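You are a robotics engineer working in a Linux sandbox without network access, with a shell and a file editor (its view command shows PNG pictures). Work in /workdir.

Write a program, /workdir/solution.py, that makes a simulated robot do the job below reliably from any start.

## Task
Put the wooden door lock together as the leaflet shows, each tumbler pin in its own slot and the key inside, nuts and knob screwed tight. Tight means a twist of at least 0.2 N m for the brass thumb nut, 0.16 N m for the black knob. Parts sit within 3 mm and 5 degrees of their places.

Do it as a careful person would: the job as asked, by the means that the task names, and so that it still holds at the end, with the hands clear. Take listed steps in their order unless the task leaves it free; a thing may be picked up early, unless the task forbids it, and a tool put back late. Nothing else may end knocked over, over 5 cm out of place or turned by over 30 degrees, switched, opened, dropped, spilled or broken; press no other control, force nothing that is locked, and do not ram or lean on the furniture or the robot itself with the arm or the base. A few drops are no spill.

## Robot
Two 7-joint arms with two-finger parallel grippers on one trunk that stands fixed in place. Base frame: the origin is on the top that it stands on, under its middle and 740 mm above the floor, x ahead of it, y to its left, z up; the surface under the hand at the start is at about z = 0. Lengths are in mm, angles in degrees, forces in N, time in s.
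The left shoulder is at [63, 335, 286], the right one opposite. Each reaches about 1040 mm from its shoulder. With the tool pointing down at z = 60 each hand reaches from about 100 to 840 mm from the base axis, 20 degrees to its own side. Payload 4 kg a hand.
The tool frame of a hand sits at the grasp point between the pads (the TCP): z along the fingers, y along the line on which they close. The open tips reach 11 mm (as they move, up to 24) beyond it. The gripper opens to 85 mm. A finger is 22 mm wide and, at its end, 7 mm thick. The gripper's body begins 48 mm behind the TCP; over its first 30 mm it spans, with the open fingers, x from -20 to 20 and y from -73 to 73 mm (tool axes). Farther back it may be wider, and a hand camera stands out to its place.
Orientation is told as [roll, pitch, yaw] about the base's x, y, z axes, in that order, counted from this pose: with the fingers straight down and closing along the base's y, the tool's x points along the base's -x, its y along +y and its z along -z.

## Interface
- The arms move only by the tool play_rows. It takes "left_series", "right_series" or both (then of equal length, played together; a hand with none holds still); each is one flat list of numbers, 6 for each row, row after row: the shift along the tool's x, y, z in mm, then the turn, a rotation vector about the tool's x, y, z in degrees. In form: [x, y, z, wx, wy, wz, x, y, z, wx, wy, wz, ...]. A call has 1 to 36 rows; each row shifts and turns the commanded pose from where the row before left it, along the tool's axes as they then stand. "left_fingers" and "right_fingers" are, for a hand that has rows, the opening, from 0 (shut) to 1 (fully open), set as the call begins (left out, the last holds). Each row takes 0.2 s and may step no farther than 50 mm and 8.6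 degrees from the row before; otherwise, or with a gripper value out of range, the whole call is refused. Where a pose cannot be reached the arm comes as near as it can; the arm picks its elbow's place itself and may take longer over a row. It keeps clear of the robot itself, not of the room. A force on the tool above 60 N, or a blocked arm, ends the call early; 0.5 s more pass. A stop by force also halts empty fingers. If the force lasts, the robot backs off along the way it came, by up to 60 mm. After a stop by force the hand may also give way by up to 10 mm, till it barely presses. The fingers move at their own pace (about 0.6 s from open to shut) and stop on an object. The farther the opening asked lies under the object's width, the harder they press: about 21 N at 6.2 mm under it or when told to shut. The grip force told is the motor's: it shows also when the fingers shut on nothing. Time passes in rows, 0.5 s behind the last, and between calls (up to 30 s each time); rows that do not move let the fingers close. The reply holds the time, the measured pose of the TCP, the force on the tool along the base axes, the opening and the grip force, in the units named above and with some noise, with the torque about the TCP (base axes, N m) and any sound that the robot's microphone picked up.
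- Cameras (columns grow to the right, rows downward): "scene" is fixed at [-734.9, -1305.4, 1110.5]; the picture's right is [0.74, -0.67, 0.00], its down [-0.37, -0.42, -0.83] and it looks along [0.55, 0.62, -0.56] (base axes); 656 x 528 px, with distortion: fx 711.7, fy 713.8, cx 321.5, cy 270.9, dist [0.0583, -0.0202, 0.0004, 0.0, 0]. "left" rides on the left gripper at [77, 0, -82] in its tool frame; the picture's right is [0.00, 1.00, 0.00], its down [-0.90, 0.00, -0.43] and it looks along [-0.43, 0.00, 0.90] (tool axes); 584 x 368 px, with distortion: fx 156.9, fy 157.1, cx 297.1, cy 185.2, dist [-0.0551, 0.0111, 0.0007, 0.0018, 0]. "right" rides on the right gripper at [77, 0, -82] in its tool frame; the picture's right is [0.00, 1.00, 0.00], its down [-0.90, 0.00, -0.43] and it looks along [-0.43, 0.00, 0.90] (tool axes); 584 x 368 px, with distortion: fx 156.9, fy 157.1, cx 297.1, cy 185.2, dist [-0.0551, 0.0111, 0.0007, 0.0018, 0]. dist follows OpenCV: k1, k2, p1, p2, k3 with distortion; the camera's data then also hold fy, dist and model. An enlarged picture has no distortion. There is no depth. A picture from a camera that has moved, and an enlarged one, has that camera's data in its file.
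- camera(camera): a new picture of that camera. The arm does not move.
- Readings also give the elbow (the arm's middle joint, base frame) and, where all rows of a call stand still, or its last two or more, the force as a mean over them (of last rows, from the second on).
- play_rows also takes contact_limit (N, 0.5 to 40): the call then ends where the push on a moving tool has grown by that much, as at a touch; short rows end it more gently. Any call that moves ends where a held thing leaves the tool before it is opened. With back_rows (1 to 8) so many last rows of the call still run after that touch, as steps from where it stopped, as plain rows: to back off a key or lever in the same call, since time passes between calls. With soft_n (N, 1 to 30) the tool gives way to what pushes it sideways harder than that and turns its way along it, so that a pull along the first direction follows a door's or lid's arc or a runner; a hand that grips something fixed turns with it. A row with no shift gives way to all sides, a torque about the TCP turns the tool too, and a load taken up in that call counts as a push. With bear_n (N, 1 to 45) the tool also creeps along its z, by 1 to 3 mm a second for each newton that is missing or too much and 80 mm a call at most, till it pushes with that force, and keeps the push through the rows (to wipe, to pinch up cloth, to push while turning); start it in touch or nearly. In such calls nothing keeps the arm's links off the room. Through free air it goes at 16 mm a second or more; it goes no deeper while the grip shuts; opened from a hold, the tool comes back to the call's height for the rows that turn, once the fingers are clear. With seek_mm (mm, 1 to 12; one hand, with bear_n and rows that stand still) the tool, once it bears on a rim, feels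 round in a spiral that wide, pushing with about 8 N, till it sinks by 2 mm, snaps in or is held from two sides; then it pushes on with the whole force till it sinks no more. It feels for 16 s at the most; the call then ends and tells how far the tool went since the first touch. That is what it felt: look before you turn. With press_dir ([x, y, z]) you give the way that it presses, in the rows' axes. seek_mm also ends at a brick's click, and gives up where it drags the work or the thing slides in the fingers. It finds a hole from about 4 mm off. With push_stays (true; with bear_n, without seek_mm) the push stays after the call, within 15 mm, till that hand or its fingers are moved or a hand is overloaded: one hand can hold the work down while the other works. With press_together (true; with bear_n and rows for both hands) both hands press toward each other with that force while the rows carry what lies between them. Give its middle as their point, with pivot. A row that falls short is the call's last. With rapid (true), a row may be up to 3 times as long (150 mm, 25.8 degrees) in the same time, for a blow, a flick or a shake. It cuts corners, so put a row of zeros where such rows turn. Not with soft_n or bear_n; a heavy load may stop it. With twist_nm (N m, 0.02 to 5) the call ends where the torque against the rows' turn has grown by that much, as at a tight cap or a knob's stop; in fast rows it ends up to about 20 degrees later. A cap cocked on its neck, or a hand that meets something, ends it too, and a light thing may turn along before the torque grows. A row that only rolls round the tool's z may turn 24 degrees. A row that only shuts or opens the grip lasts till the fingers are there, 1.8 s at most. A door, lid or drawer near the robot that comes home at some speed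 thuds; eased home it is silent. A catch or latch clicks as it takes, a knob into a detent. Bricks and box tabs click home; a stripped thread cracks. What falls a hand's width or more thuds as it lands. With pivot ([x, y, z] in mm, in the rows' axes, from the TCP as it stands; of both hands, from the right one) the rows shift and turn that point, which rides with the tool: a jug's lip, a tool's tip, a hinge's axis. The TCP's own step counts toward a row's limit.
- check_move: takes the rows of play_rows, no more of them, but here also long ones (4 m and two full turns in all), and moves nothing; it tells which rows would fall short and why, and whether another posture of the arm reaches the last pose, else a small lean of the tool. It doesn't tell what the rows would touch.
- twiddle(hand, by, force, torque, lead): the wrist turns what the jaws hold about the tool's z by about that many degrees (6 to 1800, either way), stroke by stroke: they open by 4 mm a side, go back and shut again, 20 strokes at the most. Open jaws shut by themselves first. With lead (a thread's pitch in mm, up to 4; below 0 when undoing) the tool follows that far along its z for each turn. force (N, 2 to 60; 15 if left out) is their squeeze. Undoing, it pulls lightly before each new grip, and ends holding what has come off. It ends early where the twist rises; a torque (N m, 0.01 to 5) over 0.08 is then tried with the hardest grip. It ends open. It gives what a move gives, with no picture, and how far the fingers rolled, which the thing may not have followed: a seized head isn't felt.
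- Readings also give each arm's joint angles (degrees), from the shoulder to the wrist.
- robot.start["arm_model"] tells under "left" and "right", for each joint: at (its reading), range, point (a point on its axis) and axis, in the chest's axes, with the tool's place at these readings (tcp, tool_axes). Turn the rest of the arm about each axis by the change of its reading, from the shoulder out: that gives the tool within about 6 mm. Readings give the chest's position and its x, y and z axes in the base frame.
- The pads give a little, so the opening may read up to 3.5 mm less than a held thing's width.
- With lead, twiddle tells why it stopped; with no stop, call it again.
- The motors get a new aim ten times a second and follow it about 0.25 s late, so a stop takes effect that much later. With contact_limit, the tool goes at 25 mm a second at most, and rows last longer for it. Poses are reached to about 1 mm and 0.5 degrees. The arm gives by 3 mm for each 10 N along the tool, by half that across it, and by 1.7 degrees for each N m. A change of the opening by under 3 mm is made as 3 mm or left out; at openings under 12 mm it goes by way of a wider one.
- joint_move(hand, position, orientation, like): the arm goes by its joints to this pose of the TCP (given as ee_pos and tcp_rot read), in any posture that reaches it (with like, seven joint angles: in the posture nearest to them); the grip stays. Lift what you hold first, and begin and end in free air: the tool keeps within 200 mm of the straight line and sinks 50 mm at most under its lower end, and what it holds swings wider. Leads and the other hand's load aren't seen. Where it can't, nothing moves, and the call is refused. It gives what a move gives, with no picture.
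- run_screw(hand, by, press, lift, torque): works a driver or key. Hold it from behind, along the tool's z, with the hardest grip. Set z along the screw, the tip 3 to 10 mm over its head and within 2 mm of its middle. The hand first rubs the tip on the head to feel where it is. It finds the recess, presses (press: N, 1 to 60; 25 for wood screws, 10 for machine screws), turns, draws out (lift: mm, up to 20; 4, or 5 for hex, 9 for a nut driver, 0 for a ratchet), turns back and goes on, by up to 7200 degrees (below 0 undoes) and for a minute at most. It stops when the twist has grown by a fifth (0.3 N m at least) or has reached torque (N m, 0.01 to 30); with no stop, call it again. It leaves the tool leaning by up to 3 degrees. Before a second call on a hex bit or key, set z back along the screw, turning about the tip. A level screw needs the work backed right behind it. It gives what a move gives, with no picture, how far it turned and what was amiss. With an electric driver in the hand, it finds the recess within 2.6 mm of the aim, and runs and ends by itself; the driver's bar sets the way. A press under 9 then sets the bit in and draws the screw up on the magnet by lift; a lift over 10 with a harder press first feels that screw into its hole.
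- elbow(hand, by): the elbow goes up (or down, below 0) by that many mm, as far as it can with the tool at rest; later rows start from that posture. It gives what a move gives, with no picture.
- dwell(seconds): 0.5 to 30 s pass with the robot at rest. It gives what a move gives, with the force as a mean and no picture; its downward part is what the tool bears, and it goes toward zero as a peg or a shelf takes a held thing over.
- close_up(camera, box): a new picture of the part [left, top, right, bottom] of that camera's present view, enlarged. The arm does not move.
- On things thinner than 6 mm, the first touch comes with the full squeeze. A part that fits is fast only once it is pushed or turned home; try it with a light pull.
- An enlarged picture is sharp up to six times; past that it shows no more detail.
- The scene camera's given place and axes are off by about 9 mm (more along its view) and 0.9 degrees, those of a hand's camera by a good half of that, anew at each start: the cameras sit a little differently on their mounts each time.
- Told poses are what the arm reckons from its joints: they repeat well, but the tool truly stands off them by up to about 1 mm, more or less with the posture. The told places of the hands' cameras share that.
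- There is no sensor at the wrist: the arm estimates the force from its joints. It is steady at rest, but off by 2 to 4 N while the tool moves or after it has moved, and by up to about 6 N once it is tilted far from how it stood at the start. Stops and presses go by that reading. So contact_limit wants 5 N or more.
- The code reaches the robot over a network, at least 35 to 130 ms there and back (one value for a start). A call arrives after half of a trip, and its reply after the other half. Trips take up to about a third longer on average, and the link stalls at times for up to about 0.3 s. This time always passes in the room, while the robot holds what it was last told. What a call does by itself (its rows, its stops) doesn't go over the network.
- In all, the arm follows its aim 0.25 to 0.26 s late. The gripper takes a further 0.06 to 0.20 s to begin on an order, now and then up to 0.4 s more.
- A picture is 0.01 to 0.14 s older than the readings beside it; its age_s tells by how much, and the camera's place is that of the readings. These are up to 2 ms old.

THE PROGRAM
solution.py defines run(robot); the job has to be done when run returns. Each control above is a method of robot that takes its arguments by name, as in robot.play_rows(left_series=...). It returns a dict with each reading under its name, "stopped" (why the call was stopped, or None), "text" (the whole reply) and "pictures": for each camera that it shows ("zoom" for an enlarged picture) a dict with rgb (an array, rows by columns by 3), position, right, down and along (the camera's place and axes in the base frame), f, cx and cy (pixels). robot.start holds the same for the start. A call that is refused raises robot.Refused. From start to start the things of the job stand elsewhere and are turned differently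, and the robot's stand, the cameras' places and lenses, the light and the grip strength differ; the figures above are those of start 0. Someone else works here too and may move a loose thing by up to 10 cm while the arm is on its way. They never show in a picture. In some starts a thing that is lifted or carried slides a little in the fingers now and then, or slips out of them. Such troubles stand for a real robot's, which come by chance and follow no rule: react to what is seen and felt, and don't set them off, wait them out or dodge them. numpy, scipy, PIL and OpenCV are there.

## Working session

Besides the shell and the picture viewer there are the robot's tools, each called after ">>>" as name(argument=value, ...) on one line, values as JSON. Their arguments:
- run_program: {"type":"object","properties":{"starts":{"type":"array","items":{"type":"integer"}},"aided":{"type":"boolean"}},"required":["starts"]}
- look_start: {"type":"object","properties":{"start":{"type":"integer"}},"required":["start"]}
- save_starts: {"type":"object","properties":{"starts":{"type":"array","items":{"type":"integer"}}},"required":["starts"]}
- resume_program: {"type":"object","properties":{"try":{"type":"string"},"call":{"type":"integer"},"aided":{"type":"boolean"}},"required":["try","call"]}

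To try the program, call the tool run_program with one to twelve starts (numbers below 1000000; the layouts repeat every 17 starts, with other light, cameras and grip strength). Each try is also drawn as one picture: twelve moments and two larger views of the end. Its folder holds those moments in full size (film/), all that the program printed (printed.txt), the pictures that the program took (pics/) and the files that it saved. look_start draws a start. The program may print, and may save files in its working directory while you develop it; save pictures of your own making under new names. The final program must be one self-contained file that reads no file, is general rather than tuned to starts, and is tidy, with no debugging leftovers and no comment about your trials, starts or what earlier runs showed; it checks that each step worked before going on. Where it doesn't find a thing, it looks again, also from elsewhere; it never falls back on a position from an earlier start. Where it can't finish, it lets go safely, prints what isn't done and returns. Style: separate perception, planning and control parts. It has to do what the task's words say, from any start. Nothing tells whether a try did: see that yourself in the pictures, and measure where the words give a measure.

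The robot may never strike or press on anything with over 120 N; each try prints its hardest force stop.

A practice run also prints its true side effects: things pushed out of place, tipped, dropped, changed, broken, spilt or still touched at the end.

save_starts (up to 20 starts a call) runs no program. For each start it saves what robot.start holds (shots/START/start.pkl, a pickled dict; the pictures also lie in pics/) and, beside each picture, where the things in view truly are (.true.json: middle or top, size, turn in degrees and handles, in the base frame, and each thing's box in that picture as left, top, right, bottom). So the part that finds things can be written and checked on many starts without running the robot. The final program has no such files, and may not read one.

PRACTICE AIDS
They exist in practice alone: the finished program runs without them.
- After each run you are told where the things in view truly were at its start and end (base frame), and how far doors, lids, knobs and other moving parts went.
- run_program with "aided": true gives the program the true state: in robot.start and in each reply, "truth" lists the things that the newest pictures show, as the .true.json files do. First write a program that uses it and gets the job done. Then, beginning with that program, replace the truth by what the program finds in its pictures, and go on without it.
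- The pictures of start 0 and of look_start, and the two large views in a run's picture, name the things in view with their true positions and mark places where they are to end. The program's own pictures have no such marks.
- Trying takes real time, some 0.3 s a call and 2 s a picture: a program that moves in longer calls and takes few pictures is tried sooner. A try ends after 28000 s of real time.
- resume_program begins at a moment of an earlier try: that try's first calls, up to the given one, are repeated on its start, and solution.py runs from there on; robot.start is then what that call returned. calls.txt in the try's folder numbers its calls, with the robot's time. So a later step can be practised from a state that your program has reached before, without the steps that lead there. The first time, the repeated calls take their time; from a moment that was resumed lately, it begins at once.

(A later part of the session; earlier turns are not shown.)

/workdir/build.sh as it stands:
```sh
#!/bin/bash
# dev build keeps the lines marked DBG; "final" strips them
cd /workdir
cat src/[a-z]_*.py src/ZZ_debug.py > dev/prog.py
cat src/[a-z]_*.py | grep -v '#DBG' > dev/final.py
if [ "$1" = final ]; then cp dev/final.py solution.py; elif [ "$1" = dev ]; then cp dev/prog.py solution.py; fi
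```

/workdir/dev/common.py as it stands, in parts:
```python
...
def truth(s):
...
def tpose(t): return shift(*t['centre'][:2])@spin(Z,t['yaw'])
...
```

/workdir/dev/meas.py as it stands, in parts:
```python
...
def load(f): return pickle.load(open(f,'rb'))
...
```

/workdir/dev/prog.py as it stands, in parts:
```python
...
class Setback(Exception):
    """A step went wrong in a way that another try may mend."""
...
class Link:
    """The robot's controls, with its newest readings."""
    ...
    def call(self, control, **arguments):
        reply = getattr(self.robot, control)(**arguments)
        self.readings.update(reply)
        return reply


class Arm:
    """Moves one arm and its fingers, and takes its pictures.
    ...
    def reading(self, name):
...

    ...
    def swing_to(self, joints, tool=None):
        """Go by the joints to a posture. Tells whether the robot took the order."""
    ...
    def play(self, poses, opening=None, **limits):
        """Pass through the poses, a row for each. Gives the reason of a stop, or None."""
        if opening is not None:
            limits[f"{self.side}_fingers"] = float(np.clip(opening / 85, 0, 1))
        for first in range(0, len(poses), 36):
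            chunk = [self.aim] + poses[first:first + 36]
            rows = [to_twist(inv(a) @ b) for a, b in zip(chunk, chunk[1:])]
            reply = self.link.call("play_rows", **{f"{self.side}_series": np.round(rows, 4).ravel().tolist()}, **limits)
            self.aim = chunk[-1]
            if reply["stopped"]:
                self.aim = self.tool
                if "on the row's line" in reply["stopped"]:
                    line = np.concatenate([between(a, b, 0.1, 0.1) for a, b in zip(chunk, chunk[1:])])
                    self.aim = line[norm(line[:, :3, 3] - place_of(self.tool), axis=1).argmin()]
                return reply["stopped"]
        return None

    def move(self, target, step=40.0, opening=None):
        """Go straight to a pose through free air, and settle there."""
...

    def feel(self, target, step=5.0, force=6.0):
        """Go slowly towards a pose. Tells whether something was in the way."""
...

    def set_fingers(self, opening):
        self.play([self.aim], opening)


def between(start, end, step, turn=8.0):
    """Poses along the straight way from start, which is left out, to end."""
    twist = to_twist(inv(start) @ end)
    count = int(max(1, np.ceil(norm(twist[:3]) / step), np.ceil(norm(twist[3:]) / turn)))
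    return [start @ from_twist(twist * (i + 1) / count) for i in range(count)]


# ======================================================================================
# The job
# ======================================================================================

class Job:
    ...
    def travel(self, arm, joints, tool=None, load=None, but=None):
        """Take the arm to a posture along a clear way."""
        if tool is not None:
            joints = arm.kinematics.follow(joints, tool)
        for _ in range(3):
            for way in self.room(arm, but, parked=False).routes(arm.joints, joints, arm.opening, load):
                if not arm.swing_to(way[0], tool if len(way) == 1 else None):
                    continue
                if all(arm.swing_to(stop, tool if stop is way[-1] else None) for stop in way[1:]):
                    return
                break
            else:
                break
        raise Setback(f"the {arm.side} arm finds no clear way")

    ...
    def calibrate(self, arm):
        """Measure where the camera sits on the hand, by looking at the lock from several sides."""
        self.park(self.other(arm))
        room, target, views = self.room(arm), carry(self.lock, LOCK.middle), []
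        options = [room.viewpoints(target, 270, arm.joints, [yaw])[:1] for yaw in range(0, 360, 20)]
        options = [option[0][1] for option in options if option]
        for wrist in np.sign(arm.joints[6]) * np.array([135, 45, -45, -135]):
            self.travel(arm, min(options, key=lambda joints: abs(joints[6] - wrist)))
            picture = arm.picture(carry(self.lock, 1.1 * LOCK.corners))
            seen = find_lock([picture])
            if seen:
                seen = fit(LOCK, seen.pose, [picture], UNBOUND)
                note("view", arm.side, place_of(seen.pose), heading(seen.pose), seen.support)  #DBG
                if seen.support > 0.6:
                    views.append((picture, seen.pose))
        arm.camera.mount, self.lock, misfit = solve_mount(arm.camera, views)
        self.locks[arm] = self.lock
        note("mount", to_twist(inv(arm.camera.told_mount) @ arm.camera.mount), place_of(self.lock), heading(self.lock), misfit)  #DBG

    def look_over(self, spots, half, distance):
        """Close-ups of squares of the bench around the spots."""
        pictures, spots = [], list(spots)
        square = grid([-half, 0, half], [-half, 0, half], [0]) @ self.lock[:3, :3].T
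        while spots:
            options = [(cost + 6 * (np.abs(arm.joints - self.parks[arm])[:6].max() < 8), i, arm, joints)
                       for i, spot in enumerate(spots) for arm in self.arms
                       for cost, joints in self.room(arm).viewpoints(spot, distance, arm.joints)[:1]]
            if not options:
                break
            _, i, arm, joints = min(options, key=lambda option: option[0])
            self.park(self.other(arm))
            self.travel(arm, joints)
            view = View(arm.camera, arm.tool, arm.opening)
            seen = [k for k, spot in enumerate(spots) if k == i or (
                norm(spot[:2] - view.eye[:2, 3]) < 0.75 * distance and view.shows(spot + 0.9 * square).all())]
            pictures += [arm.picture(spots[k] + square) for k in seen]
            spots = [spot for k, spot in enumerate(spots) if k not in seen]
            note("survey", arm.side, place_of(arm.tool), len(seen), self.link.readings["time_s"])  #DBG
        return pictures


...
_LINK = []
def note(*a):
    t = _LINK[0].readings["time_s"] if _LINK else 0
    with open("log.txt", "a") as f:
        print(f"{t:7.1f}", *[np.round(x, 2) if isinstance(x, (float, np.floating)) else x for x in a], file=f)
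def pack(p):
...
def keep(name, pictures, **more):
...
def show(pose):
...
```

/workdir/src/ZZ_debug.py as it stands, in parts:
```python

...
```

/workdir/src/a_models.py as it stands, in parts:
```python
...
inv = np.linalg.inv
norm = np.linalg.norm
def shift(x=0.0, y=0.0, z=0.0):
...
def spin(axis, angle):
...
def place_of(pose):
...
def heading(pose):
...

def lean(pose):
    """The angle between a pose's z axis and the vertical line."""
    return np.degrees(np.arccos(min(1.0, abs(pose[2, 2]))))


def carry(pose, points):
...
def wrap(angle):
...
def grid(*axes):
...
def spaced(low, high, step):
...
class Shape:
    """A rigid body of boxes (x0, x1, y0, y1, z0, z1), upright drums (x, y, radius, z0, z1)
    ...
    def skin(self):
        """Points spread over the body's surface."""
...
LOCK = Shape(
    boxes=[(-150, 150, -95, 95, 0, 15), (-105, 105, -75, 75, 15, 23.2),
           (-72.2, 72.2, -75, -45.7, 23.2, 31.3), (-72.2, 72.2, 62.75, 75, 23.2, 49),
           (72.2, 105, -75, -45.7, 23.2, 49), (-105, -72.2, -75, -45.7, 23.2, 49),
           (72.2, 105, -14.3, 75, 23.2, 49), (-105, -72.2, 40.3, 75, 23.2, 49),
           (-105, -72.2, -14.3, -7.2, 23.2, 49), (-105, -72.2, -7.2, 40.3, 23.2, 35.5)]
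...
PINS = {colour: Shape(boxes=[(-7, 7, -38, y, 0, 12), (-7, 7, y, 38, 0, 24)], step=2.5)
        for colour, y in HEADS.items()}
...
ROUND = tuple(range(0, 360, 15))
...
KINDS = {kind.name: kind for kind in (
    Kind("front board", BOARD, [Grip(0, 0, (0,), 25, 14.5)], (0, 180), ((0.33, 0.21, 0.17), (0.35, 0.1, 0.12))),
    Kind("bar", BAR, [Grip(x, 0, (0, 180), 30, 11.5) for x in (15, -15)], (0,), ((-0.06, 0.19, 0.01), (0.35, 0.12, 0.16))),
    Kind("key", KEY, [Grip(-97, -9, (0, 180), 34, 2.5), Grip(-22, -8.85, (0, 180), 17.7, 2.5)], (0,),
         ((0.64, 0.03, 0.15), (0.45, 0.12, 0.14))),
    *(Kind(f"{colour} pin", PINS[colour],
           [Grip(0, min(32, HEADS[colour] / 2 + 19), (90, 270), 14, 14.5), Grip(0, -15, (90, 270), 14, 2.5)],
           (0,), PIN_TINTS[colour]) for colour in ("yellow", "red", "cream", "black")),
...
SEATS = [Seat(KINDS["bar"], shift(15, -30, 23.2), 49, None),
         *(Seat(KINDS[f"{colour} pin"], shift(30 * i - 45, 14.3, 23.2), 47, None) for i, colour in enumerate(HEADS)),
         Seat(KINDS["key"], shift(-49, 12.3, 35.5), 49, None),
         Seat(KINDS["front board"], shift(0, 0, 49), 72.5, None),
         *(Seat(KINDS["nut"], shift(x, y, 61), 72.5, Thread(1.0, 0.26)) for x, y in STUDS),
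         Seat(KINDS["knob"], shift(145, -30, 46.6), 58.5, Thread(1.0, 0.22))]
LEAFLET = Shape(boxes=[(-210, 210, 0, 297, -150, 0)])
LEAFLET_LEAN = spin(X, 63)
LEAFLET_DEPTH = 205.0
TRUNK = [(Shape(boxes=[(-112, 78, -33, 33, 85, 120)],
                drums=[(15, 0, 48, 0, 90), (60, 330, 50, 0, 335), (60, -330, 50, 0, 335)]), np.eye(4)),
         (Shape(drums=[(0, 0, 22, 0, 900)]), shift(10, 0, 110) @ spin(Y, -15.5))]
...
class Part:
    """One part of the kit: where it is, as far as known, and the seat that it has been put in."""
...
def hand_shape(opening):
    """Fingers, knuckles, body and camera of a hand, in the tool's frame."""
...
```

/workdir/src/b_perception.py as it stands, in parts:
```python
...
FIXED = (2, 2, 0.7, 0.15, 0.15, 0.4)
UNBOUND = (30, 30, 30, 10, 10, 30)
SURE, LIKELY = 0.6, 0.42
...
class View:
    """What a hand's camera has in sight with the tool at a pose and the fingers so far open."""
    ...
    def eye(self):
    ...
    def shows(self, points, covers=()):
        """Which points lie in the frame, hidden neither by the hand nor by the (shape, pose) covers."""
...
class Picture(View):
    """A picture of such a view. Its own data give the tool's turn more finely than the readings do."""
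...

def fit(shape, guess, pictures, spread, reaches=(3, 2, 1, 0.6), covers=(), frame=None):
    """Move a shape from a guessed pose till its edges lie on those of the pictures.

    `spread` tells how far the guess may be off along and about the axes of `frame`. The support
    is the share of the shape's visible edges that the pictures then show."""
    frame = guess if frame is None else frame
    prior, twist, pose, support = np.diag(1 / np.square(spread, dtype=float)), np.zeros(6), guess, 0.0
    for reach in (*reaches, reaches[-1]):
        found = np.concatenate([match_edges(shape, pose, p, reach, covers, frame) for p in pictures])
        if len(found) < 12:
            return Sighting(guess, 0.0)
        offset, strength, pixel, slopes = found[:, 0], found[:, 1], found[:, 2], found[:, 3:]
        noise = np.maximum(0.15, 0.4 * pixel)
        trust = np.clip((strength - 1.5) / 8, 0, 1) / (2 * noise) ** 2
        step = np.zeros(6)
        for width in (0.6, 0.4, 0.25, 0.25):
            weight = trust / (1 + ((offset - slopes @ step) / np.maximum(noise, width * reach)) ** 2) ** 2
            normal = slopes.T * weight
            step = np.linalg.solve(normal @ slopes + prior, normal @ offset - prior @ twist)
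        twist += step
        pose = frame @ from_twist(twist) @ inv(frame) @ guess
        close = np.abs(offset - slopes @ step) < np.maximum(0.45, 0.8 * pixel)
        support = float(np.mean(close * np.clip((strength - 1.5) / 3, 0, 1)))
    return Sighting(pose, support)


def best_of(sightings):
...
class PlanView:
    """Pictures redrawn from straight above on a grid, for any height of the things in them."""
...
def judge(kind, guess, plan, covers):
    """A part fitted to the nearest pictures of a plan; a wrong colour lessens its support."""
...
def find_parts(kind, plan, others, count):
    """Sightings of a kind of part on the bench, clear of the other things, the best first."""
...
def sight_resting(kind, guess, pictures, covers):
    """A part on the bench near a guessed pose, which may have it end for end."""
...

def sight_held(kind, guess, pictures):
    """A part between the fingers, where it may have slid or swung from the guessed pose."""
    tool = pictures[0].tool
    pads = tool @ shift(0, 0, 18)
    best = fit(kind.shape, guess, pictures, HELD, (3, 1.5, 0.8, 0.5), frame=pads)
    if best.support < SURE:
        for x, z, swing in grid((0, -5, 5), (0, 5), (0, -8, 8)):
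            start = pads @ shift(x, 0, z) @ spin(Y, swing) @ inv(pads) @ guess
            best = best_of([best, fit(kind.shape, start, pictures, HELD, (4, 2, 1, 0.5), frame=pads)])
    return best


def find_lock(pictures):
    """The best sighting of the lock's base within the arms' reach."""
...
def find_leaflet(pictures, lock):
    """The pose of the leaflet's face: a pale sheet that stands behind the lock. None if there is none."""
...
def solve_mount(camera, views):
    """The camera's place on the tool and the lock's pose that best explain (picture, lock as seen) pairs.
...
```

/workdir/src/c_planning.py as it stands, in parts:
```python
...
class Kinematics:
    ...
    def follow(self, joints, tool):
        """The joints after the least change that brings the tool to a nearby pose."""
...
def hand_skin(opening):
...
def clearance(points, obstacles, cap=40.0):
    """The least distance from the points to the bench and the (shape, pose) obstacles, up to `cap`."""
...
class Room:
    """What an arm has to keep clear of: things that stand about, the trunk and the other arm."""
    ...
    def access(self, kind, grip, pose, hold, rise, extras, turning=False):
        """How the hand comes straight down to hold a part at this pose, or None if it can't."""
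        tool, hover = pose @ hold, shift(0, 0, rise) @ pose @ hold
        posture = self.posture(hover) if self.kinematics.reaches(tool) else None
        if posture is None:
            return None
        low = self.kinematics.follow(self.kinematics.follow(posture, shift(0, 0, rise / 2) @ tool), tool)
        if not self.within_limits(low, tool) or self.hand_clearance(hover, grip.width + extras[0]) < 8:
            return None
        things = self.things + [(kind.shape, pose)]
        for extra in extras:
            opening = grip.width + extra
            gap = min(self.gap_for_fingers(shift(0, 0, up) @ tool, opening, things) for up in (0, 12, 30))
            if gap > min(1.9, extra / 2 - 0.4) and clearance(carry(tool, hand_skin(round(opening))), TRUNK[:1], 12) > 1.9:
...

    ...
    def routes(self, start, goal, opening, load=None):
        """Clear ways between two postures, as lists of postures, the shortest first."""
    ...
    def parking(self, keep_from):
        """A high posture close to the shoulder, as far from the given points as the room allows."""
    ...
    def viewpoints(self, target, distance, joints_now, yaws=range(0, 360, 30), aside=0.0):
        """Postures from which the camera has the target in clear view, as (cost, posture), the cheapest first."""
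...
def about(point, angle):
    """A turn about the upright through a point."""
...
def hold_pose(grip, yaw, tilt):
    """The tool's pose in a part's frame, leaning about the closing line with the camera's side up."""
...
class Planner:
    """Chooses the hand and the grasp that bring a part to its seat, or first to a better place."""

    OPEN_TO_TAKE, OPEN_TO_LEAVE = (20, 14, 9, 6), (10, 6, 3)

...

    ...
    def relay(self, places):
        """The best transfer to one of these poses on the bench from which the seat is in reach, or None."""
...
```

```bash
cd /workdir; python - <<'E'
a=open('src/a_models.py').read()
a=a.replace('''def lean(pose):''','''def levelled(pose):
    """The pose laid flat on the bench."""
    return shift(*pose[:2, 3]) @ spin(Z, heading(pose))


def lifted(pose, height):
    return shift(0, 0, height) @ pose


def lean(pose):''')
open('src/a_models.py','w').write(a)
c=open('src/c_planning.py').read()
c=c.replace("shift(0, 0, rise) @ pose @ hold","lifted(pose @ hold, rise)").replace("shift(0, 0, rise / 2) @ tool","lifted(tool, rise / 2)").replace("shift(0, 0, up) @ tool","lifted(tool, up)")
open('src/c_planning.py','w').write(c)
d=open('src/d_control.py').read()
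d=d.replace('''    def set_fingers(self, opening):
        self.play([self.aim], opening)
''','''    def set_fingers(self, opening):
        self.play([self.aim], opening)

    def holds(self, width):
        return -5.0 < self.opening - width < 2.0

    def turn(self, point, angle, sink=0.0, **limits):
        """Turn clockwise about the upright through a point, sinking meanwhile. Gives the reason of a stop."""
        if lean(self.aim) < 0.05 and norm(place_of(self.aim)[:2] - point[:2]) < 0.05:
            shares = spaced(0, 1, 23.9 / abs(angle))[1:]
            return self.play([self.aim @ shift(0, 0, sink * k) @ spin(Z, angle * k) for k in shares], **limits)
        shares = spaced(0, 1, 8.5 / abs(angle))[1:]
        return self.play([lifted(about(point, -angle * k) @ self.aim, -sink * k) for k in shares], **limits)
''')
d=d.replace('''            self.aim = chunk[-1]
''','''            self.aim = chunk[-1]
            if reply["stopped"] or limits.get("twist_nm"): note("  play", self.side, reply["stopped"], self.reading("wrist_force"), self.reading("ft_torque"), self.opening)  #DBG
''')
d=d.replace('''        self.readings.update(reply)
''','''        self.readings.update(reply)
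        heard(control, reply)  #DBG
''')
open('src/d_control.py','w').write(d)
z=open('src/ZZ_debug.py').read()
z+='''
_CALLS = [0]
def heard(control, reply):
    _CALLS[0] += 1
    for line in reply.get("text", "").split("\\n"):
        if any(w in line.lower() for w in ("sound", "heard", "thud", "click", "crack")):
            note("  HEARD", line)
'''
z=z.replace('''print(f"{t:7.1f}",''','''print(f"{t:7.1f} #{_CALLS[0]}",''')
open('src/ZZ_debug.py','w').write(z)
E
cat > src/e_job.py <<'E'


# ======================================================================================
# The job
# ======================================================================================

class Job:
    def __init__(self, robot):
        self.link = Link(robot)
        _LINK[:] = [self.link]  #DBG
        self.arms = {side: Arm(self.link, side) for side in ("left", "right")}
        self.lock = self.leaflet = self.survey = None
        self.parts = [Part(seat.kind) for kind in KINDS.values() for seat in SEATS if seat.kind is kind]
        self.parks, self.bench = {}, []

    # ---- the room ----

    def other(self, arm):
        return next(other for other in self.arms.values() if other is not arm)

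    def bodies(self, but=None):
        """The lock and the parts whose places are known."""
        parts = [(part.kind.shape, part.pose) for part in self.parts if part.pose is not None and part is not but]
        return parts + [(LOCK, self.lock)] * (self.lock is not None)

    def fixtures(self):
        if self.leaflet is None:
            return []
        wall = carry(inv(self.lock), place_of(self.leaflet))[1] + LEAFLET_DEPTH
        return [(LEAFLET, self.leaflet), (Shape(boxes=[(-3e3, 3e3, wall, 3e3, 0, 3e3)]), self.lock)]

    def room(self, arm, but=None, parked=True):
        other = self.other(arm)
        tool, links = other.kinematics.links(self.parks[other] if parked and other in self.parks else other.joints)
        other_links = np.r_[links, carry(tool, [(0, 0, -100), (70, 0, -120), (0, 0, -30)])]
        return Room(arm.kinematics, self.bodies(but) + self.fixtures(), other_links)

    def travel(self, arm, joints, tool=None, load=None):
        """Take the arm to a posture along a clear way."""
        if tool is not None:
            joints = arm.kinematics.follow(joints, tool)
        for _ in range(3):
            for way in self.room(arm, parked=False).routes(arm.joints, joints, arm.opening, load):
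                if not arm.swing_to(way[0], tool if len(way) == 1 else None):
                    continue
                if all(arm.swing_to(stop, tool if stop is way[-1] else None) for stop in way[1:]):
                    return
                break
            else:
                break
        raise Setback(f"the {arm.side} arm finds no clear way")

    def park(self, arm):
        if np.abs(arm.joints - self.parks[arm])[:6].max() > 8:
            self.travel(arm, np.r_[self.parks[arm][:6], np.clip(arm.joints[6], -100, 100)])

    # ---- getting to know the place ----

    def get_bearings(self):
        arms = list(self.arms.values())
        pictures = [Picture(self.link.robot.start["pictures"][arm.side], arm.camera, place_of(arm.tool), arm.opening)
                    for arm in arms]
        seen = []
        for arm, picture in zip(arms, pictures):
            rough = find_lock([picture])
            if rough:
                seen.append(find_lock([arm.picture(carry(rough.pose, 1.3 * LOCK.corners))]))
        seen = best_of(filter(None, seen))
        note("lock", show(seen.pose), seen.support)  #DBG
        self.lock = levelled(seen.pose)
        self.leaflet = find_leaflet(pictures, self.lock)
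        for arm in arms:
            self.parks[arm] = self.room(arm).parking(carry(self.lock, LOCK.corners))

    def calibrate(self, arm):
        """Measure where the camera sits on the hand, by looking at the lock from several sides."""
        self.park(self.other(arm))
        room, target, views = self.room(arm), carry(self.lock, LOCK.middle), []
        wrists = np.sign(arm.joints[6]) * np.array([135, 45, -45, -135])
        for wrist, distance, aside in zip(wrists, (290, 240, 290, 240), (90, -90, -90, 90)):
            options = [joints for yaw in range(0, 360, 20)
                       for _, joints in room.viewpoints(target, distance, arm.joints, [yaw], aside)[:1]]
            self.travel(arm, min(options, key=lambda joints: abs(joints[6] - wrist)))
            picture = arm.picture(carry(self.lock, 1.1 * LOCK.corners))
            seen = find_lock([picture])
            if seen:
                seen = fit(LOCK, seen.pose, [picture], UNBOUND)
                if seen.support > SURE:
                    views.append((picture, seen.pose))
        arm.camera.mount, self.lock, misfit = solve_mount(arm.camera, views)
        note("mount", show(inv(arm.camera.told_mount) @ arm.camera.mount), show(self.lock), misfit)  #DBG

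    def look_over(self, spots, half, distance):
        """Close-ups of squares of the bench around the spots."""
        pictures, spots = [], list(spots)
        square = grid([-half, 0, half], [-half, 0, half], [0]) @ self.lock[:3, :3].T
        while spots:
            options = [(cost + 6 * (np.abs(arm.joints - self.parks[arm])[:6].max() < 8), i, arm, joints)
                       for i, spot in enumerate(spots) for arm in self.arms.values()
                       for cost, joints in self.room(arm).viewpoints(spot, distance, arm.joints)[:1]]
            if not options:
                break
            _, i, arm, joints = min(options, key=lambda option: option[0])
            self.park(self.other(arm))
            self.travel(arm, joints)
            view = View(arm.camera, arm.tool, arm.opening)
            seen = [k for k, spot in enumerate(spots) if k == i or (
                norm(spot[:2] - view.eye[:2, 3]) < 0.75 * distance and view.shows(spot + 0.9 * square).all())]
            pictures += [arm.picture(spots[k] + square) for k in seen]
            spots = [spot for k, spot in enumerate(spots) if k not in seen]
        return pictures

    def take_stock(self, pictures, low, high, cell):
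        """Bring what is known of the loose parts up to date from pictures of a stretch of the bench."""
        plan = PlanView(pictures, self.lock, low, high, cell, [(LOCK, self.lock)] + self.fixtures() + TRUNK)
        keep("stock", pictures, lock=self.lock, leaflet=self.leaflet, low=low, high=high, cell=cell)  #DBG
        loose = [part for part in self.parts if part.seat is None]
        for part in loose:
            seen = part.pose is not None and judge(part.kind, part.pose, plan, plan.covers + self.bodies(part))
            if seen and seen.support < LIKELY:
                note("gone", part.kind.name, seen.support)  #DBG
                part.pose = None
        for part in loose:
            if part.pose is None:
                seen = best_of(find_parts(part.kind, plan, self.bodies(), 6))
                if seen: note("stock", part.kind.name, show(seen.pose), seen.support)  #DBG
                if seen and seen.support > LIKELY:
                    part.pose = levelled(seen.pose)
                    self.bench.append(carry(part.pose, part.kind.shape.corners)[:, :2])
        return plan

    def survey_bench(self, offset):
        spots = grid([-560, -280, 0, 290], [-110, 180], [0]) + (*offset, 0)
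        self.survey = self.take_stock(self.look_over(carry(self.lock, spots), 175, 400), (-720, -300), (470, 400), 2.0)

    def look_around(self, place):
        local = carry(inv(self.lock), place)[:2]
        self.take_stock(self.look_over([place * (1, 1, 0)], 170, 300), local - 220, local + 220, 2.0)

    def find(self, kind):
        """The loose parts of a kind whose places are known, after as many looks as that takes."""
        for offset in ((0, 0), (-110, -70), (110, 70), None):
            parts = [part for part in self.parts if part.kind is kind and part.seat is None and part.pose is not None]
            if parts:
                return parts
            if offset:
                self.survey_bench(offset)
        raise Setback(f"the {kind.name} is nowhere to be seen")

    def free_places(self, part):
        """Poses on bare bench where a part could be set down, those near the lock first."""
        bench = Delaunay(np.concatenate(self.bench + [carry(self.lock, LOCK.corners)[:, :2]]))
        spots = carry(self.lock, sorted(grid(np.arange(-520, 421, 30), np.arange(-210, 271, 30), [0]), key=norm))
        spots = spots[bench.find_simplex(spots[:, :2]) >= 0]
        things, places = self.bodies(part) + self.fixtures() + TRUNK, []
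        for spot, yaw in itertools.product(spots, [0] if part.kind.turns == ROUND else range(0, 360, 45)):
            pose = shift(*spot) @ spin(Z, heading(self.lock) + yaw)
            points = carry(pose, part.kind.shape.skin)
            if (bench.find_simplex(points[:, :2]) >= 0).all() and clearance(points * (1, 1, 0) + 40 * Z, []) >= 40:
                if min(shape.distance(carry(inv(at), points)).min() for shape, at in things) > 40:
                    places.append(pose)
        return places

    def plan(self, seat):
        planners = [Planner({side: self.room(arm, part) for side, arm in self.arms.items()},
                            {side: arm.joints for side, arm in self.arms.items()}, part, seat, self.lock)
                    for part in self.find(seat.kind)]
        for way in (Planner.direct, lambda planner: planner.relay(self.free_places(planner.part)), Planner.skewed):
            options = list(filter(None, map(way, planners)))
            if options:
                return min(options, key=lambda option: option.cost)
        raise Setback(f"no hand gets at the {seat.kind.name}")

    # ---- handling a part ----

    def check_resting(self, arm, part):
        """Look at a part that the hand is about to take. Gives how it has shifted from where it was known."""
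        kind, known = part.kind, part.pose
        picture = arm.picture(carry(known, kind.shape.middle + grid(*((-size, size) for size in kind.shape.high - kind.shape.middle + 12))))
        seen = sight_resting(kind, known, [picture], self.bodies(part) + TRUNK)
        note("resting", kind.name, show(inv(known) @ seen.pose), seen.support)  #DBG
        keep("resting", [picture], kind=kind.name, guess=known, pose=seen.pose)  #DBG
        if seen.support < LIKELY:
            raise Missing(place_of(known))
        part.pose = levelled(seen.pose)
        return part.pose @ inv(known)

    def check_held(self, arm, part, held, covers=()):
        """Look at the part in the hand. Gives its pose in the tool's frame."""
        picture = arm.picture(carry(arm.tool @ held, near_tool(part.kind.shape, held, 110)))
        seen = sight_held(part.kind, picture.tool @ held, [picture], covers)
        note("held", part.kind.name, show(inv(picture.tool) @ seen.pose @ inv(held)), seen.support, arm.opening)  #DBG
        keep("held", [picture], kind=part.kind.name, guess=picture.tool @ held, pose=seen.pose)  #DBG
        if seen.support < LIKELY:
            raise Setback(f"the {part.kind.name} can't be made out in the hand")
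        return inv(picture.tool) @ seen.pose

    def check_lock(self, arm, point, covers):
        """Where the lock stands as this arm reckons in its present posture, above all around a point."""
        picture = arm.picture(point + grid((-75, 75), (-75, 75), (-20, 0)))
        seated = [(part.kind.shape, part.pose) for part in self.parts if part.seat]
        seen = fit(LOCK, self.lock, [picture], FIXED, (2.5, 1.5, 0.8, 0.5), seated + covers,
                   shift(*point) @ spin(Z, heading(self.lock)))
        note("lockfit", show(inv(self.lock) @ seen.pose), seen.support)  #DBG
        keep("lockfit", [picture], guess=self.lock, pose=seen.pose, covers=[(s.boxes, s.drums, p) for s, p in seated + covers])  #DBG
        return seen.pose if seen.support > LIKELY else self.lock

    def take(self, arm, transfer):
        """Pick the part up. Gives its pose in the tool's frame, or None if it lies otherwise than planned."""
        part, pick = transfer.part, transfer.pick
        tool = pick.pose @ pick.hold
        self.park(self.other(arm))
        self.travel(arm, pick.posture, lifted(tool, pick.rise))
        arm.set_fingers(pick.opening)
        moved = self.check_resting(arm, part)
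        if norm(place_of(moved @ tool) - place_of(tool)) > 6 or abs(heading(moved)) > 6:
            return None
        tool = moved @ tool
        arm.move(lifted(tool, 36))
        if arm.feel(tool):
            raise Setback(f"the fingers met something on their way to the {part.kind.name}")
        moved = self.check_resting(arm, part)
        if norm(place_of(moved @ tool) - place_of(tool)) > 3 or abs(heading(moved)) > 4:
            arm.move(lifted(tool, pick.rise))
            return None
        arm.set_fingers(0)
        note("gripped", arm.opening, arm.reading("gripper_force"))  #DBG
        if not arm.holds(transfer.grip.width):
            raise Setback(f"the fingers didn't close on the {part.kind.name}")
        part.pose = None
        arm.move(lifted(tool, pick.rise), 20)
        return self.check_held(arm, part, inv(pick.hold))

    def bring(self, arm, transfer, held):
        """Carry the part over the place where it is to go."""
        put = transfer.put
        self.travel(arm, put.posture, lifted(put.pose @ inv(held), put.rise), carry(held, transfer.part.kind.shape.skin))

    def let_go(self, arm, access, pose):
        arm.move(lifted(arm.aim, max(0.0, arm.tool[2, 3] - arm.aim[2, 3])))
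        arm.set_fingers(access.opening)
        arm.move(lifted(arm.aim, 14), 5)
        arm.move(lifted(arm.aim, access.rise - 14), 20)

    def set_down(self, arm, transfer, held):
        part, put = transfer.part, transfer.put
        held = self.check_held(arm, part, held)
        tool = put.pose @ inv(held)
        arm.move(lifted(tool, 38))
        if arm.feel(lifted(tool, 5)):
            raise Setback(f"something lies where the {part.kind.name} was to be set down")
        arm.feel(lifted(tool, -2), 1.5)
        self.let_go(arm, put, put.pose)
        part.pose = put.pose

    def insert(self, arm, transfer, held):
        """Lower the held part into its seat, or onto its stud. Gives the seat's pose as this arm reckons."""
        part, seat = transfer.part, transfer.seat
        local = inv(self.lock) @ transfer.put.pose
        depth = seat.rim - local[2, 3]
        for attempt in range(4):
            for height in (depth + 4, depth + 3):
                held = self.check_held(arm, part, held)
                lock = self.check_lock(arm, place_of(arm.tool) * (1, 1, 0) + seat.rim * Z, [(part.kind.shape, arm.tool @ held)])
                tool = lock @ local @ inv(held)
                note("off", show(inv(lock @ local) @ arm.tool @ held))  #DBG
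                arm.move(lifted(tool, height), 15)
            touched = arm.feel(lifted(tool, 4), 2.5) or arm.feel(lifted(tool, -2), 1.5)
            note("down", touched, show(inv(lock @ local) @ arm.tool @ held), arm.reading("wrist_force"))  #DBG
            held = self.check_held(arm, part, held, self.bodies())
            error = inv(lock @ local) @ arm.tool @ held
            note("seated", show(error))  #DBG
            if error[2, 3] < (depth - 2 if seat.thread else 1.5) and lean(error) < 3:
                return lock @ local
            arm.move(lifted(arm.aim, depth + 12 - error[2, 3]), 10)
        raise Setback(f"the {part.kind.name} doesn't go in")

    def screw(self, arm, transfer, goal):
        """Turn the held part down its stud, stroke by stroke, till it is tight."""
        part, thread, put = transfer.part, transfer.seat.thread, transfer.put
        point, (back, forth) = place_of(goal), put.sweep
        seated = shift(*point) @ spin(Z, heading(put.pose)) @ put.hold
        stroke, height, turned = forth, arm.aim[2, 3] - seated[2, 3], 0
        while turned < 16 * 360:
            sink = min(thread.pitch * stroke / 360, max(height, 0))
            stopped = arm.turn(point, stroke, sink, twist_nm=thread.twist)
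            turned, height = turned + stroke, height - sink
            if stopped:
                self.link.call("dwell", seconds=0.6); note("rest", arm.reading("ft_torque"))  #DBG
                note("tight?", turned, height)  #DBG
                arm.turn(point, 35)
                self.link.call("dwell", seconds=0.6); note("over", arm.reading("ft_torque"))  #DBG
                arm.set_fingers(put.opening)
                note("open", arm.reading("ft_torque"))  #DBG
                return
            arm.set_fingers(put.opening)
            arm.move(lifted(about(point, -forth) @ seated, height))
            stroke = back + forth
            arm.turn(point, -stroke)
            arm.set_fingers(0)
        raise Setback(f"the {part.kind.name} doesn't get tight")

    def check_seated(self, arm, part, seat, goal):
        picture = arm.picture(carry(goal, 1.2 * part.kind.shape.corners))
        seen = fit(part.kind.shape, goal, [picture], (3, 3, 3, 2, 2, 3), covers=self.bodies(part))
        note("CHECK", part.kind.name, show(inv(goal) @ seen.pose), seen.support)  #DBG
        keep("check", [picture], kind=part.kind.name, guess=goal, pose=seen.pose)  #DBG
        part.pose, part.seat = self.lock @ seat.pose, seat

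    def fill(self, seat):
        for _ in range(8):
            transfer = self.plan(seat)
            arm, part = self.arms[transfer.side], transfer.part
            note("PLAN", part.kind.name, transfer.side, "relay" * (transfer.seat is None), "tilt", lean(transfer.pick.hold), transfer.cost, transfer.pick.opening, transfer.put.opening, transfer.put.sweep)  #DBG
            try:
                held = self.take(arm, transfer)
            except Missing as missing:
                arm.move(lifted(arm.aim, max(0, 90 - arm.aim[2, 3])))
                self.look_around(missing.args[0])
                continue
            if held is None:
                continue
            self.bring(arm, transfer, held)
            if transfer.seat is None:
                self.set_down(arm, transfer, held)
                continue
            goal = self.insert(arm, transfer, held)
            if seat.thread:
                self.screw(arm, transfer, goal)
            self.let_go(arm, transfer.put, goal)
            self.check_seated(arm, part, seat, goal)
            return
        raise Setback(f"the {seat.kind.name} isn't in")


class Missing(Setback):
    """A part isn't where it was last seen."""


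def near_tool(shape, held, reach):
    points = shape.skin[norm(carry(held, shape.skin), axis=1) < reach]
    return grid(*zip(points.min(0) - 8, points.max(0) + 8))


def run(robot):
    job = Job(robot)
    try:
        job.get_bearings()
        for arm in job.arms.values():
            job.calibrate(arm)
        for seat in SEATS:
            job.fill(seat)
        for arm in job.arms.values():
            job.park(arm)
    except Setback as trouble:
        note("FAILED", trouble)  #DBG
        print(trouble)
E
python - <<'E'
b=open('/workdir/src/b_perception.py').read()
b=b.replace("def sight_held(kind, guess, pictures):","def sight_held(kind, guess, pictures, covers):").replace("(3, 1.5, 0.8, 0.5), frame=pads)","(3, 1.5, 0.8, 0.5), covers, pads)").replace("(4, 2, 1, 0.5), frame=pads)","(4, 2, 1, 0.5), covers, pads)")
open('/workdir/src/b_perception.py','w').write(b)
E
./build.sh
cat > dev/t_plan.py <<'E'
from common import *
import prog
prog.note=lambda *a:None
NAME={'notched sliding bar':'bar','toothed wooden key':'key','lock front board':'front board','brass thumb nut':'nut','black knob':'knob',**{c+' tumbler pin':c+' pin' for c in PINS}}
LOCKS={0:(345,-240,-90),7:(345,-240,-90),11:(345,-240,-90),15:(345,260,-90),16:(296,-140,-90),4:(490,-5,0),1:(590,-5,0),5:(590,-5,0),6:(590,-5,0),8:(590,-5,0),13:(345,-190,-90)}
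class R: pass
def make(s):
    r=R(); r.start=pickle.load(open(f'/workdir/shots/{s}/start.pkl','rb')); job=Job(r)
    x,y,a=LOCKS.get(s,(345,-140,-90)); job.lock=shift(x,y)@spin(Z,a)
    for t in truth(s):
        if t['name']=='lock leaflet' and norm(np.array(t['centre'][:2])-(x,y))<420: job.leaflet=tpose(t)@shift(0,-96,0)@LEAFLET_LEAN
        if t['name'] in NAME:
            p=next(p for p in job.parts if p.kind.name==NAME[t['name']] and p.pose is None); p.pose=tpose(t); job.bench.append(carry(p.pose,p.kind.shape.corners)[:,:2])
    for arm in job.arms.values():
        job.parks[arm]=job.room(arm).parking(carry(job.lock,LOCK.corners))
        job.link.readings[arm.side+'_joint angles']=job.parks[arm]
    return job
if __name__=='__main__':
  for s in map(int,sys.argv[1:]):
    job=make(s); out=[]; t0=time.time()
    for seat in SEATS:
        for k in range(3):
            try: T=job.plan(seat)
            except Setback as e: out.append(f'!!{e}'); break
            skew=abs(wrap(2*(heading(T.pick.pose)-heading(T.part.pose))))/2 if seat.kind.turns!=ROUND else 0
            out.append(f"{seat.kind.name[:3]}:{T.side[0]}"+(f"t{lean(T.pick.hold):.0f}" if lean(T.pick.hold)>1 else '')+(f"SKEW{skew:.0f}" if skew>1 else '')+('>' if T.seat is None else '')+(f"{sum(T.put.sweep)}" if T.put.sweep else '')+(f"(o{T.pick.opening-T.grip.width:.0f})" if T.pick.opening-T.grip.width<19 else '')+(f"(r{T.put.opening-T.grip.width:.0f})" if T.put.opening-T.grip.width<9 else ''))
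            T.part.pose=T.put.pose
            if T.seat: T.part.seat=seat; break
    print(s,f'{time.time()-t0:.0f}s',' '.join(out),flush=True)
E
cd dev; (python t_plan.py 0 1 2 3 4 5 6 7 8 & python t_plan.py 9 10 11 12 13 14 15 16; wait)
```

```text
0 29s bar:l red:l(r6) cre:lt12(r3) bla:lt12(r3) yel:rt12(r3) key:lt35SKEW24 fro:rt12 nut:r240 nut:rt12168 nut:r240 nut:lt12240 kno:r240
9 46s bar:l red:l(r6) cre:lt12(r3) bla:lt12> bla:lt12(r3) yel:rt12(r3) !!no hand gets at the key fro:rt12 nut:l240 nut:l240 nut:r240 nut:r240 kno:l240
1 40s bar:r red:l(o9)(r6) cre:lt12(r3) bla:lt12(r3) yel:lt12(r3) !!no hand gets at the key fro:lt55SKEW24 nut:l240 nut:r240 nut:l240 nut:rt12240 kno:rt12132
10 39s bar:l red:r(r6) cre:lt12(r3) bla:lt25> bla:lt12(r3) yel:lt12(r3) key:lt35SKEW36 fro:lt25 nut:l240 nut:r240 nut:r240 nut:r240 kno:l240
2 42s bar:l red:r(r6) cre:lt12SKEW36(r3) bla:lt12(r3) yel:lt12(r3) !!no hand gets at the key fro:r nut:l240 nut:l240 nut:r240 nut:r240 kno:l240
11 27s bar:l red:lt12(o14)(r6) cre:lt12(r3) bla:r> bla:lt12(r3) yel:rt12(r3) key:lt35 fro:r nut:r240 nut:rt12168 nut:r240 nut:lt12240 kno:r240
12 32s bar:l red:l(r6) cre:rt12(r3) bla:rt12(r3) yel:rt12(r3) !!no hand gets at the key fro:rt12 nut:l240 nut:l240 nut:r240 nut:lt12240 kno:l240
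3 44s bar:l red:rt25 cre:lt12(r3) bla:lt12(r3) yel:rt12(r3) !!no hand gets at the key fro:r nut:l240 nut:l240 nut:r240 nut:l240 kno:rt25216
13 30s bar:l red:l(r6) cre:lt12(r3) bla:lt12(r3) yel:lt12(r3) key:lt35(o14) fro:r nut:l240 nut:lt12240 nut:r240 nut:lt12240 kno:r240
4 48s bar:r red:lt55(o9) cre:lt12> cre:lt12(r3) bla:lt12(r3) yel:lt12(r3) key:lt35SKEW12 fro:rt25 nut:l240 nut:r240 nut:l240 nut:lt12240 kno:l240
14 35s bar:l red:r(r6) cre:lt12(r3) bla:lt12(r3) yel:rt12(r3) key:lt35SKEW36 fro:lt12 nut:l240 nut:r240 nut:r240 nut:r240 kno:rt25216
15 35s bar:l red:l(r6) cre:lt12(r3) bla:lt12(r3) yel:lt12(r3) key:lt35SKEW36 fro:r nut:l240 nut:r240 nut:r240 nut:lt12168 kno:l240
5 53s bar:r red:l(r6) cre:rt12(r3) bla:lt12(r3) yel:lt12(r3) !!no hand gets at the key fro:rt35 nut:l240 nut:r240 nut:l240 nut:lt25240 kno:rt12132
16 39s bar:l red:l(r6) cre:lt12(r3) bla:rt35> bla:rt12(r3) yel:rt12(r3) !!no hand gets at the key fro:lt25 nut:l240 nut:l240 nut:r240 nut:r240 kno:l240
6 38s bar:r red:r(r6) cre:lt12(r3) bla:lt12(r3) yel:lt12(r3) !!no hand gets at the key fro:lt55SKEW24 nut:l240 nut:rt12240 nut:l240 nut:l240 kno:rt12132
7 40s bar:l red:l(r6) cre:l> cre:rt12(r3) bla:lt12(r3) yel:rt12(r3) key:rt35 fro:r nut:r240 nut:rt12168 nut:r240 nut:r240 kno:rt12228
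8 28s bar:r red:l(r6) cre:lt12(r3) bla:lt12(r3) yel:lt12(r3) key:lt35 fro:lt45 nut:l240 nut:r240 nut:l240 nut:lt25240 kno:lt25120
```

```bash
cd /workdir/dev; cat > t_gap.py <<'E'
from t_plan import *
job=make(2)
things=[(LOCK,np.eye(4))]
for seat in SEATS:
    k=seat.kind; g=k.grips[0]
    for yaw in g.yaws:
      for extra in (10,6,3):
        tool=seat.pose@hold_pose(g,yaw,0); op=round(g.width+extra)
        P=carry(tool,hand_skin(op)); out=[]
        for n,(sh,po) in enumerate(things+[(k.shape,seat.pose)]):
            d=sh.distance(carry(inv(po),P)); d2=hand_shape(op).distance(carry(inv(tool)@po,sh.skin))
            if min(d.min(),d2.min())<3: out.append((n,round(d.min(),1),hand_skin(op)[d.argmin()].round(1).tolist(),round(d2.min(),1)))
        print(k.name,yaw,extra,out)
    things.append((k.shape,seat.pose))
E
python t_gap.py | head -48
```

```text
bar 0 10 []
bar 0 6 []
bar 0 3 [(1, np.float64(1.5), [-5.5, 16.5, 16.9], np.float64(1.5))]
bar 180 10 []
bar 180 6 [(1, np.float64(3.0), [-11.0, 18.0, 16.6], np.float64(3.0))]
bar 180 3 [(1, np.float64(1.5), [-11.0, 16.5, 16.9], np.float64(1.5))]
red pin 90 10 [(0, np.float64(1.4), [-11.0, 25.8, 13.8], np.float64(1.4))]
red pin 90 6 [(2, np.float64(3.0), [-11.0, 10.0, 17.5], np.float64(3.0))]
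red pin 90 3 [(2, np.float64(1.5), [-11.0, 8.5, 17.6], np.float64(1.5))]
red pin 270 10 [(0, np.float64(1.4), [0.0, -25.8, 13.8], np.float64(1.4))]
red pin 270 6 [(2, np.float64(3.0), [-11.0, 10.0, 17.5], np.float64(3.0))]
red pin 270 3 [(2, np.float64(1.5), [-11.0, 8.5, 17.6], np.float64(1.5))]
cream pin 90 10 [(2, np.float64(-1.0), [0.0, 24.0, 17.8], np.float64(-1.0))]
cream pin 90 6 [(2, np.float64(0.7), [0.0, 23.8, 13.8], np.float64(0.7)), (3, np.float64(3.0), [-5.5, 10.0, 17.5], np.float64(3.0))]
cream pin 90 3 [(2, np.float64(0.9), [11.0, 22.3, 13.9], np.float64(0.9)), (3, np.float64(1.5), [-5.5, 8.5, 17.6], np.float64(1.5))]
cream pin 270 10 [(2, np.float64(-1.0), [-11.0, -24.0, 17.8], np.float64(-1.0))]
cream pin 270 6 [(2, np.float64(0.7), [-11.0, -23.8, 13.8], np.float64(0.7)), (3, np.float64(3.0), [-5.5, 10.0, 17.5], np.float64(3.0))]
cream pin 270 3 [(2, np.float64(0.9), [-11.0, -22.3, 13.9], np.float64(0.9)), (3, np.float64(1.5), [-5.5, 8.5, 17.6], np.float64(1.5))]
black pin 90 10 [(3, np.float64(-1.0), [-11.0, 24.0, 17.8], np.float64(-1.0))]
black pin 90 6 [(3, np.float64(0.7), [-11.0, 23.8, 13.8], np.float64(0.7)), (4, np.float64(3.0), [-11.0, 10.0, 17.5], np.float64(3.0))]
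black pin 90 3 [(3, np.float64(0.9), [-11.0, 22.3, 13.9], np.float64(0.9)), (4, np.float64(1.5), [-11.0, 8.5, 17.6], np.float64(1.5))]
black pin 270 10 [(3, np.float64(-1.0), [11.0, -24.0, 17.8], np.float64(-1.0))]
black pin 270 6 [(3, np.float64(0.7), [11.0, -23.8, 13.8], np.float64(0.7)), (4, np.float64(3.0), [5.5, -10.0, 17.5], np.float64(3.0))]
black pin 270 3 [(3, np.float64(0.9), [11.0, -22.3, 13.9], np.float64(0.9)), (4, np.float64(1.5), [5.5, -8.5, 17.6], np.float64(1.5))]
yellow pin 90 10 [(0, np.float64(1.4), [-11.0, -25.8, 13.8], np.float64(1.4)), (4, np.float64(-1.0), [0.0, 24.0, 17.8], np.float64(-1.0))]
yellow pin 90 6 [(4, np.float64(0.7), [0.0, 23.8, 13.8], np.float64(0.7)), (5, np.float64(3.0), [-5.5, 10.0, 17.5], np.float64(3.0))]
yellow pin 90 3 [(4, np.float64(0.9), [11.0, 22.3, 13.9], np.float64(0.9)), (5, np.float64(1.5), [-5.5, 8.5, 17.6], np.float64(1.5))]
yellow pin 270 10 [(0, np.float64(1.4), [11.0, 25.8, 13.8], np.float64(1.4)), (4, np.float64(-1.0), [-11.0, -24.0, 17.8], np.float64(-1.0))]
yellow pin 270 6 [(4, np.float64(0.7), [-11.0, -23.8, 13.8], np.float64(0.7)), (5, np.float64(3.0), [-5.5, 10.0, 17.5], np.float64(3.0))]
yellow pin 270 3 [(4, np.float64(0.9), [-11.0, -22.3, 13.9], np.float64(0.9)), (5, np.float64(1.5), [-5.5, 8.5, 17.6], np.float64(1.5))]
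key 0 10 [(1, np.float64(0.0), [-11.0, -29.2, 15.7], np.float64(0.0))]
key 0 6 [(1, np.float64(0.0), [-11.0, -27.2, 16.1], np.float64(0.0))]
key 0 3 [(1, np.float64(0.0), [-11.0, -25.7, 16.5], np.float64(0.0)), (6, np.float64(1.5), [-11.0, 18.5, 16.5], np.float64(1.5))]
key 180 10 [(1, np.float64(0.0), [11.0, 22.0, 15.7], np.float64(0.0))]
key 180 6 [(1, np.float64(0.0), [11.0, 20.0, 16.1], np.float64(0.0))]
key 180 3 [(1, np.float64(0.0), [11.0, 18.5, 16.5], np.float64(0.0)), (6, np.float64(1.5), [-11.0, -18.5, 16.5], np.float64(1.5))]
front board 0 10 []
front board 0 6 [(7, np.float64(2.7), [-11.0, 15.5, 23.5], np.float64(2.7))]
front board 0 3 [(7, np.float64(1.5), [-11.0, 14.0, 11.0], np.float64(1.5))]
nut 0 10 []
nut 0 6 [(7, np.float64(2.8), [-11.0, -23.2, 23.4], np.float64(2.8))]
nut 0 3 [(7, np.float64(2.6), [-11.0, 14.0, 23.7], np.float64(2.6)), (8, np.float64(1.2), [0.0, -14.0, 17.3], np.float64(1.2))]
nut 0 10 []
nut 0 6 [(7, np.float64(2.8), [-11.0, 16.0, 23.4], np.float64(2.8))]
nut 0 3 [(7, np.float64(2.6), [-11.0, 14.0, 23.7], np.float64(2.6)), (9, np.float64(1.2), [0.0, 14.0, 17.3], np.float64(1.2))]
nut 0 10 []
nut 0 6 [(7, np.float64(2.8), [-11.0, -23.2, 23.4], np.float64(2.8))]
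nut 0 3 [(7, np.float64(2.6), [-11.0, 14.0, 23.7], np.float64(2.6)), (10, np.float64(1.2), [0.0, -14.0, 17.3], np.float64(1.2))]
```

```bash
cd /workdir; sed -i 's/Grip(-97, -9,/Grip(-102, -9,/; s/(90, 270), 14, 14.5)/(90, 270), 14, 16)/' src/a_models.py; sed -i 's/(20, 14, 9, 6), (10, 6, 3)/(20, 14, 9, 6), (10, 6, 4)/' src/c_planning.py; ./build.sh; cd dev; (python t_plan.py 0 1 2 3 4 5 6 7 8 & python t_plan.py 9 10 11 12 13 14 15 16; wait) | sort -n
```

```text
0 27s bar:l red:l(r6) cre:l(r4) bla:l(r4) yel:r(r4) key:l fro:rt12 nut:r240 nut:rt12168 nut:r240 nut:lt12240 kno:r240
1 36s bar:r red:l(o14)(r6) cre:lt12(r4) bla:l(r4) yel:l(r4) key:l fro:lt55SKEW24 nut:l240 nut:r240 nut:l240 nut:rt12240 kno:rt12132
2 36s bar:l red:r(r6) cre:lt12SKEW36(r4) bla:l(r4) yel:l(r4) key:l fro:r nut:l240 nut:l240 nut:r240 nut:r240 kno:l240
3 40s bar:l red:rt25 cre:l(r4) bla:l(r4) yel:r(r4) key:l fro:r nut:l240 nut:l240 nut:r240 nut:l240 kno:rt25216
4 44s bar:r red:lt55(o9) cre:lt12> cre:r(r4) bla:l(r4) yel:l(r4) key:r fro:rt25 nut:l240 nut:r240 nut:l240 nut:lt12240 kno:l240
5 47s bar:r red:l(r6) cre:r(r4) bla:l(r4) yel:r(r4) key:rt45(o6) fro:rt35 nut:l240 nut:r240 nut:l240 nut:lt25240 kno:rt12132
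6 36s bar:r red:r(r6) cre:l(r4) bla:l(r4) yel:l(r4) key:l>(o14) key:r fro:lt55SKEW24 nut:l240 nut:rt12240 nut:l240 nut:l240 kno:rt12132
7 34s bar:l red:l(r6) cre:l(r4) bla:l(r4) yel:r(r4) key:lt12 fro:r nut:r240 nut:rt12168 nut:r240 nut:r240 kno:rt12228
8 26s bar:r red:l(r6) cre:l(r4) bla:l(r4) yel:l(r4) key:l fro:lt45 nut:l240 nut:r240 nut:l240 nut:lt25240 kno:lt25120
9 40s bar:l red:l(r6) cre:l(r4) bla:lt12(r4) yel:l(r4) key:l fro:rt12 nut:l240 nut:l240 nut:r240 nut:r240 kno:l240
10 32s bar:l red:r(r6) cre:l(r4) bla:lt25> bla:r(r4) yel:l(r4) key:l fro:lt25 nut:l240 nut:r240 nut:r240 nut:r240 kno:l240
11 21s bar:l red:lt12 cre:r(r4) bla:r(r4) yel:r(r4) key:l fro:r nut:r240 nut:rt12168 nut:r240 nut:lt12240 kno:r240
12 29s bar:l red:l(r6) cre:r(o14)(r4) bla:rt12(r4) yel:r(r4) key:l fro:rt12 nut:l240 nut:l240 nut:r240 nut:lt12240 kno:l240
13 29s bar:l red:l(r6) cre:r(r4) bla:r(r4) yel:l(r4) key:l(o14) fro:r nut:l240 nut:lt12240 nut:r240 nut:lt12240 kno:r240
14 30s bar:l red:r(r6) cre:l(r4) bla:r(r4) yel:rt12(r4) key:l fro:lt12 nut:l240 nut:r240 nut:r240 nut:r240 kno:rt25216
15 32s bar:l red:l(r6) cre:l(r4) bla:l(r4) yel:l(r4) key:l fro:r nut:l240 nut:r240 nut:r240 nut:lt12168 kno:l240
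16 32s bar:l red:l(r6) cre:l(r4) bla:rt35> bla:r(r4) yel:r(r4) key:l(o9) fro:lt25 nut:l240 nut:l240 nut:r240 nut:r240 kno:l240
```

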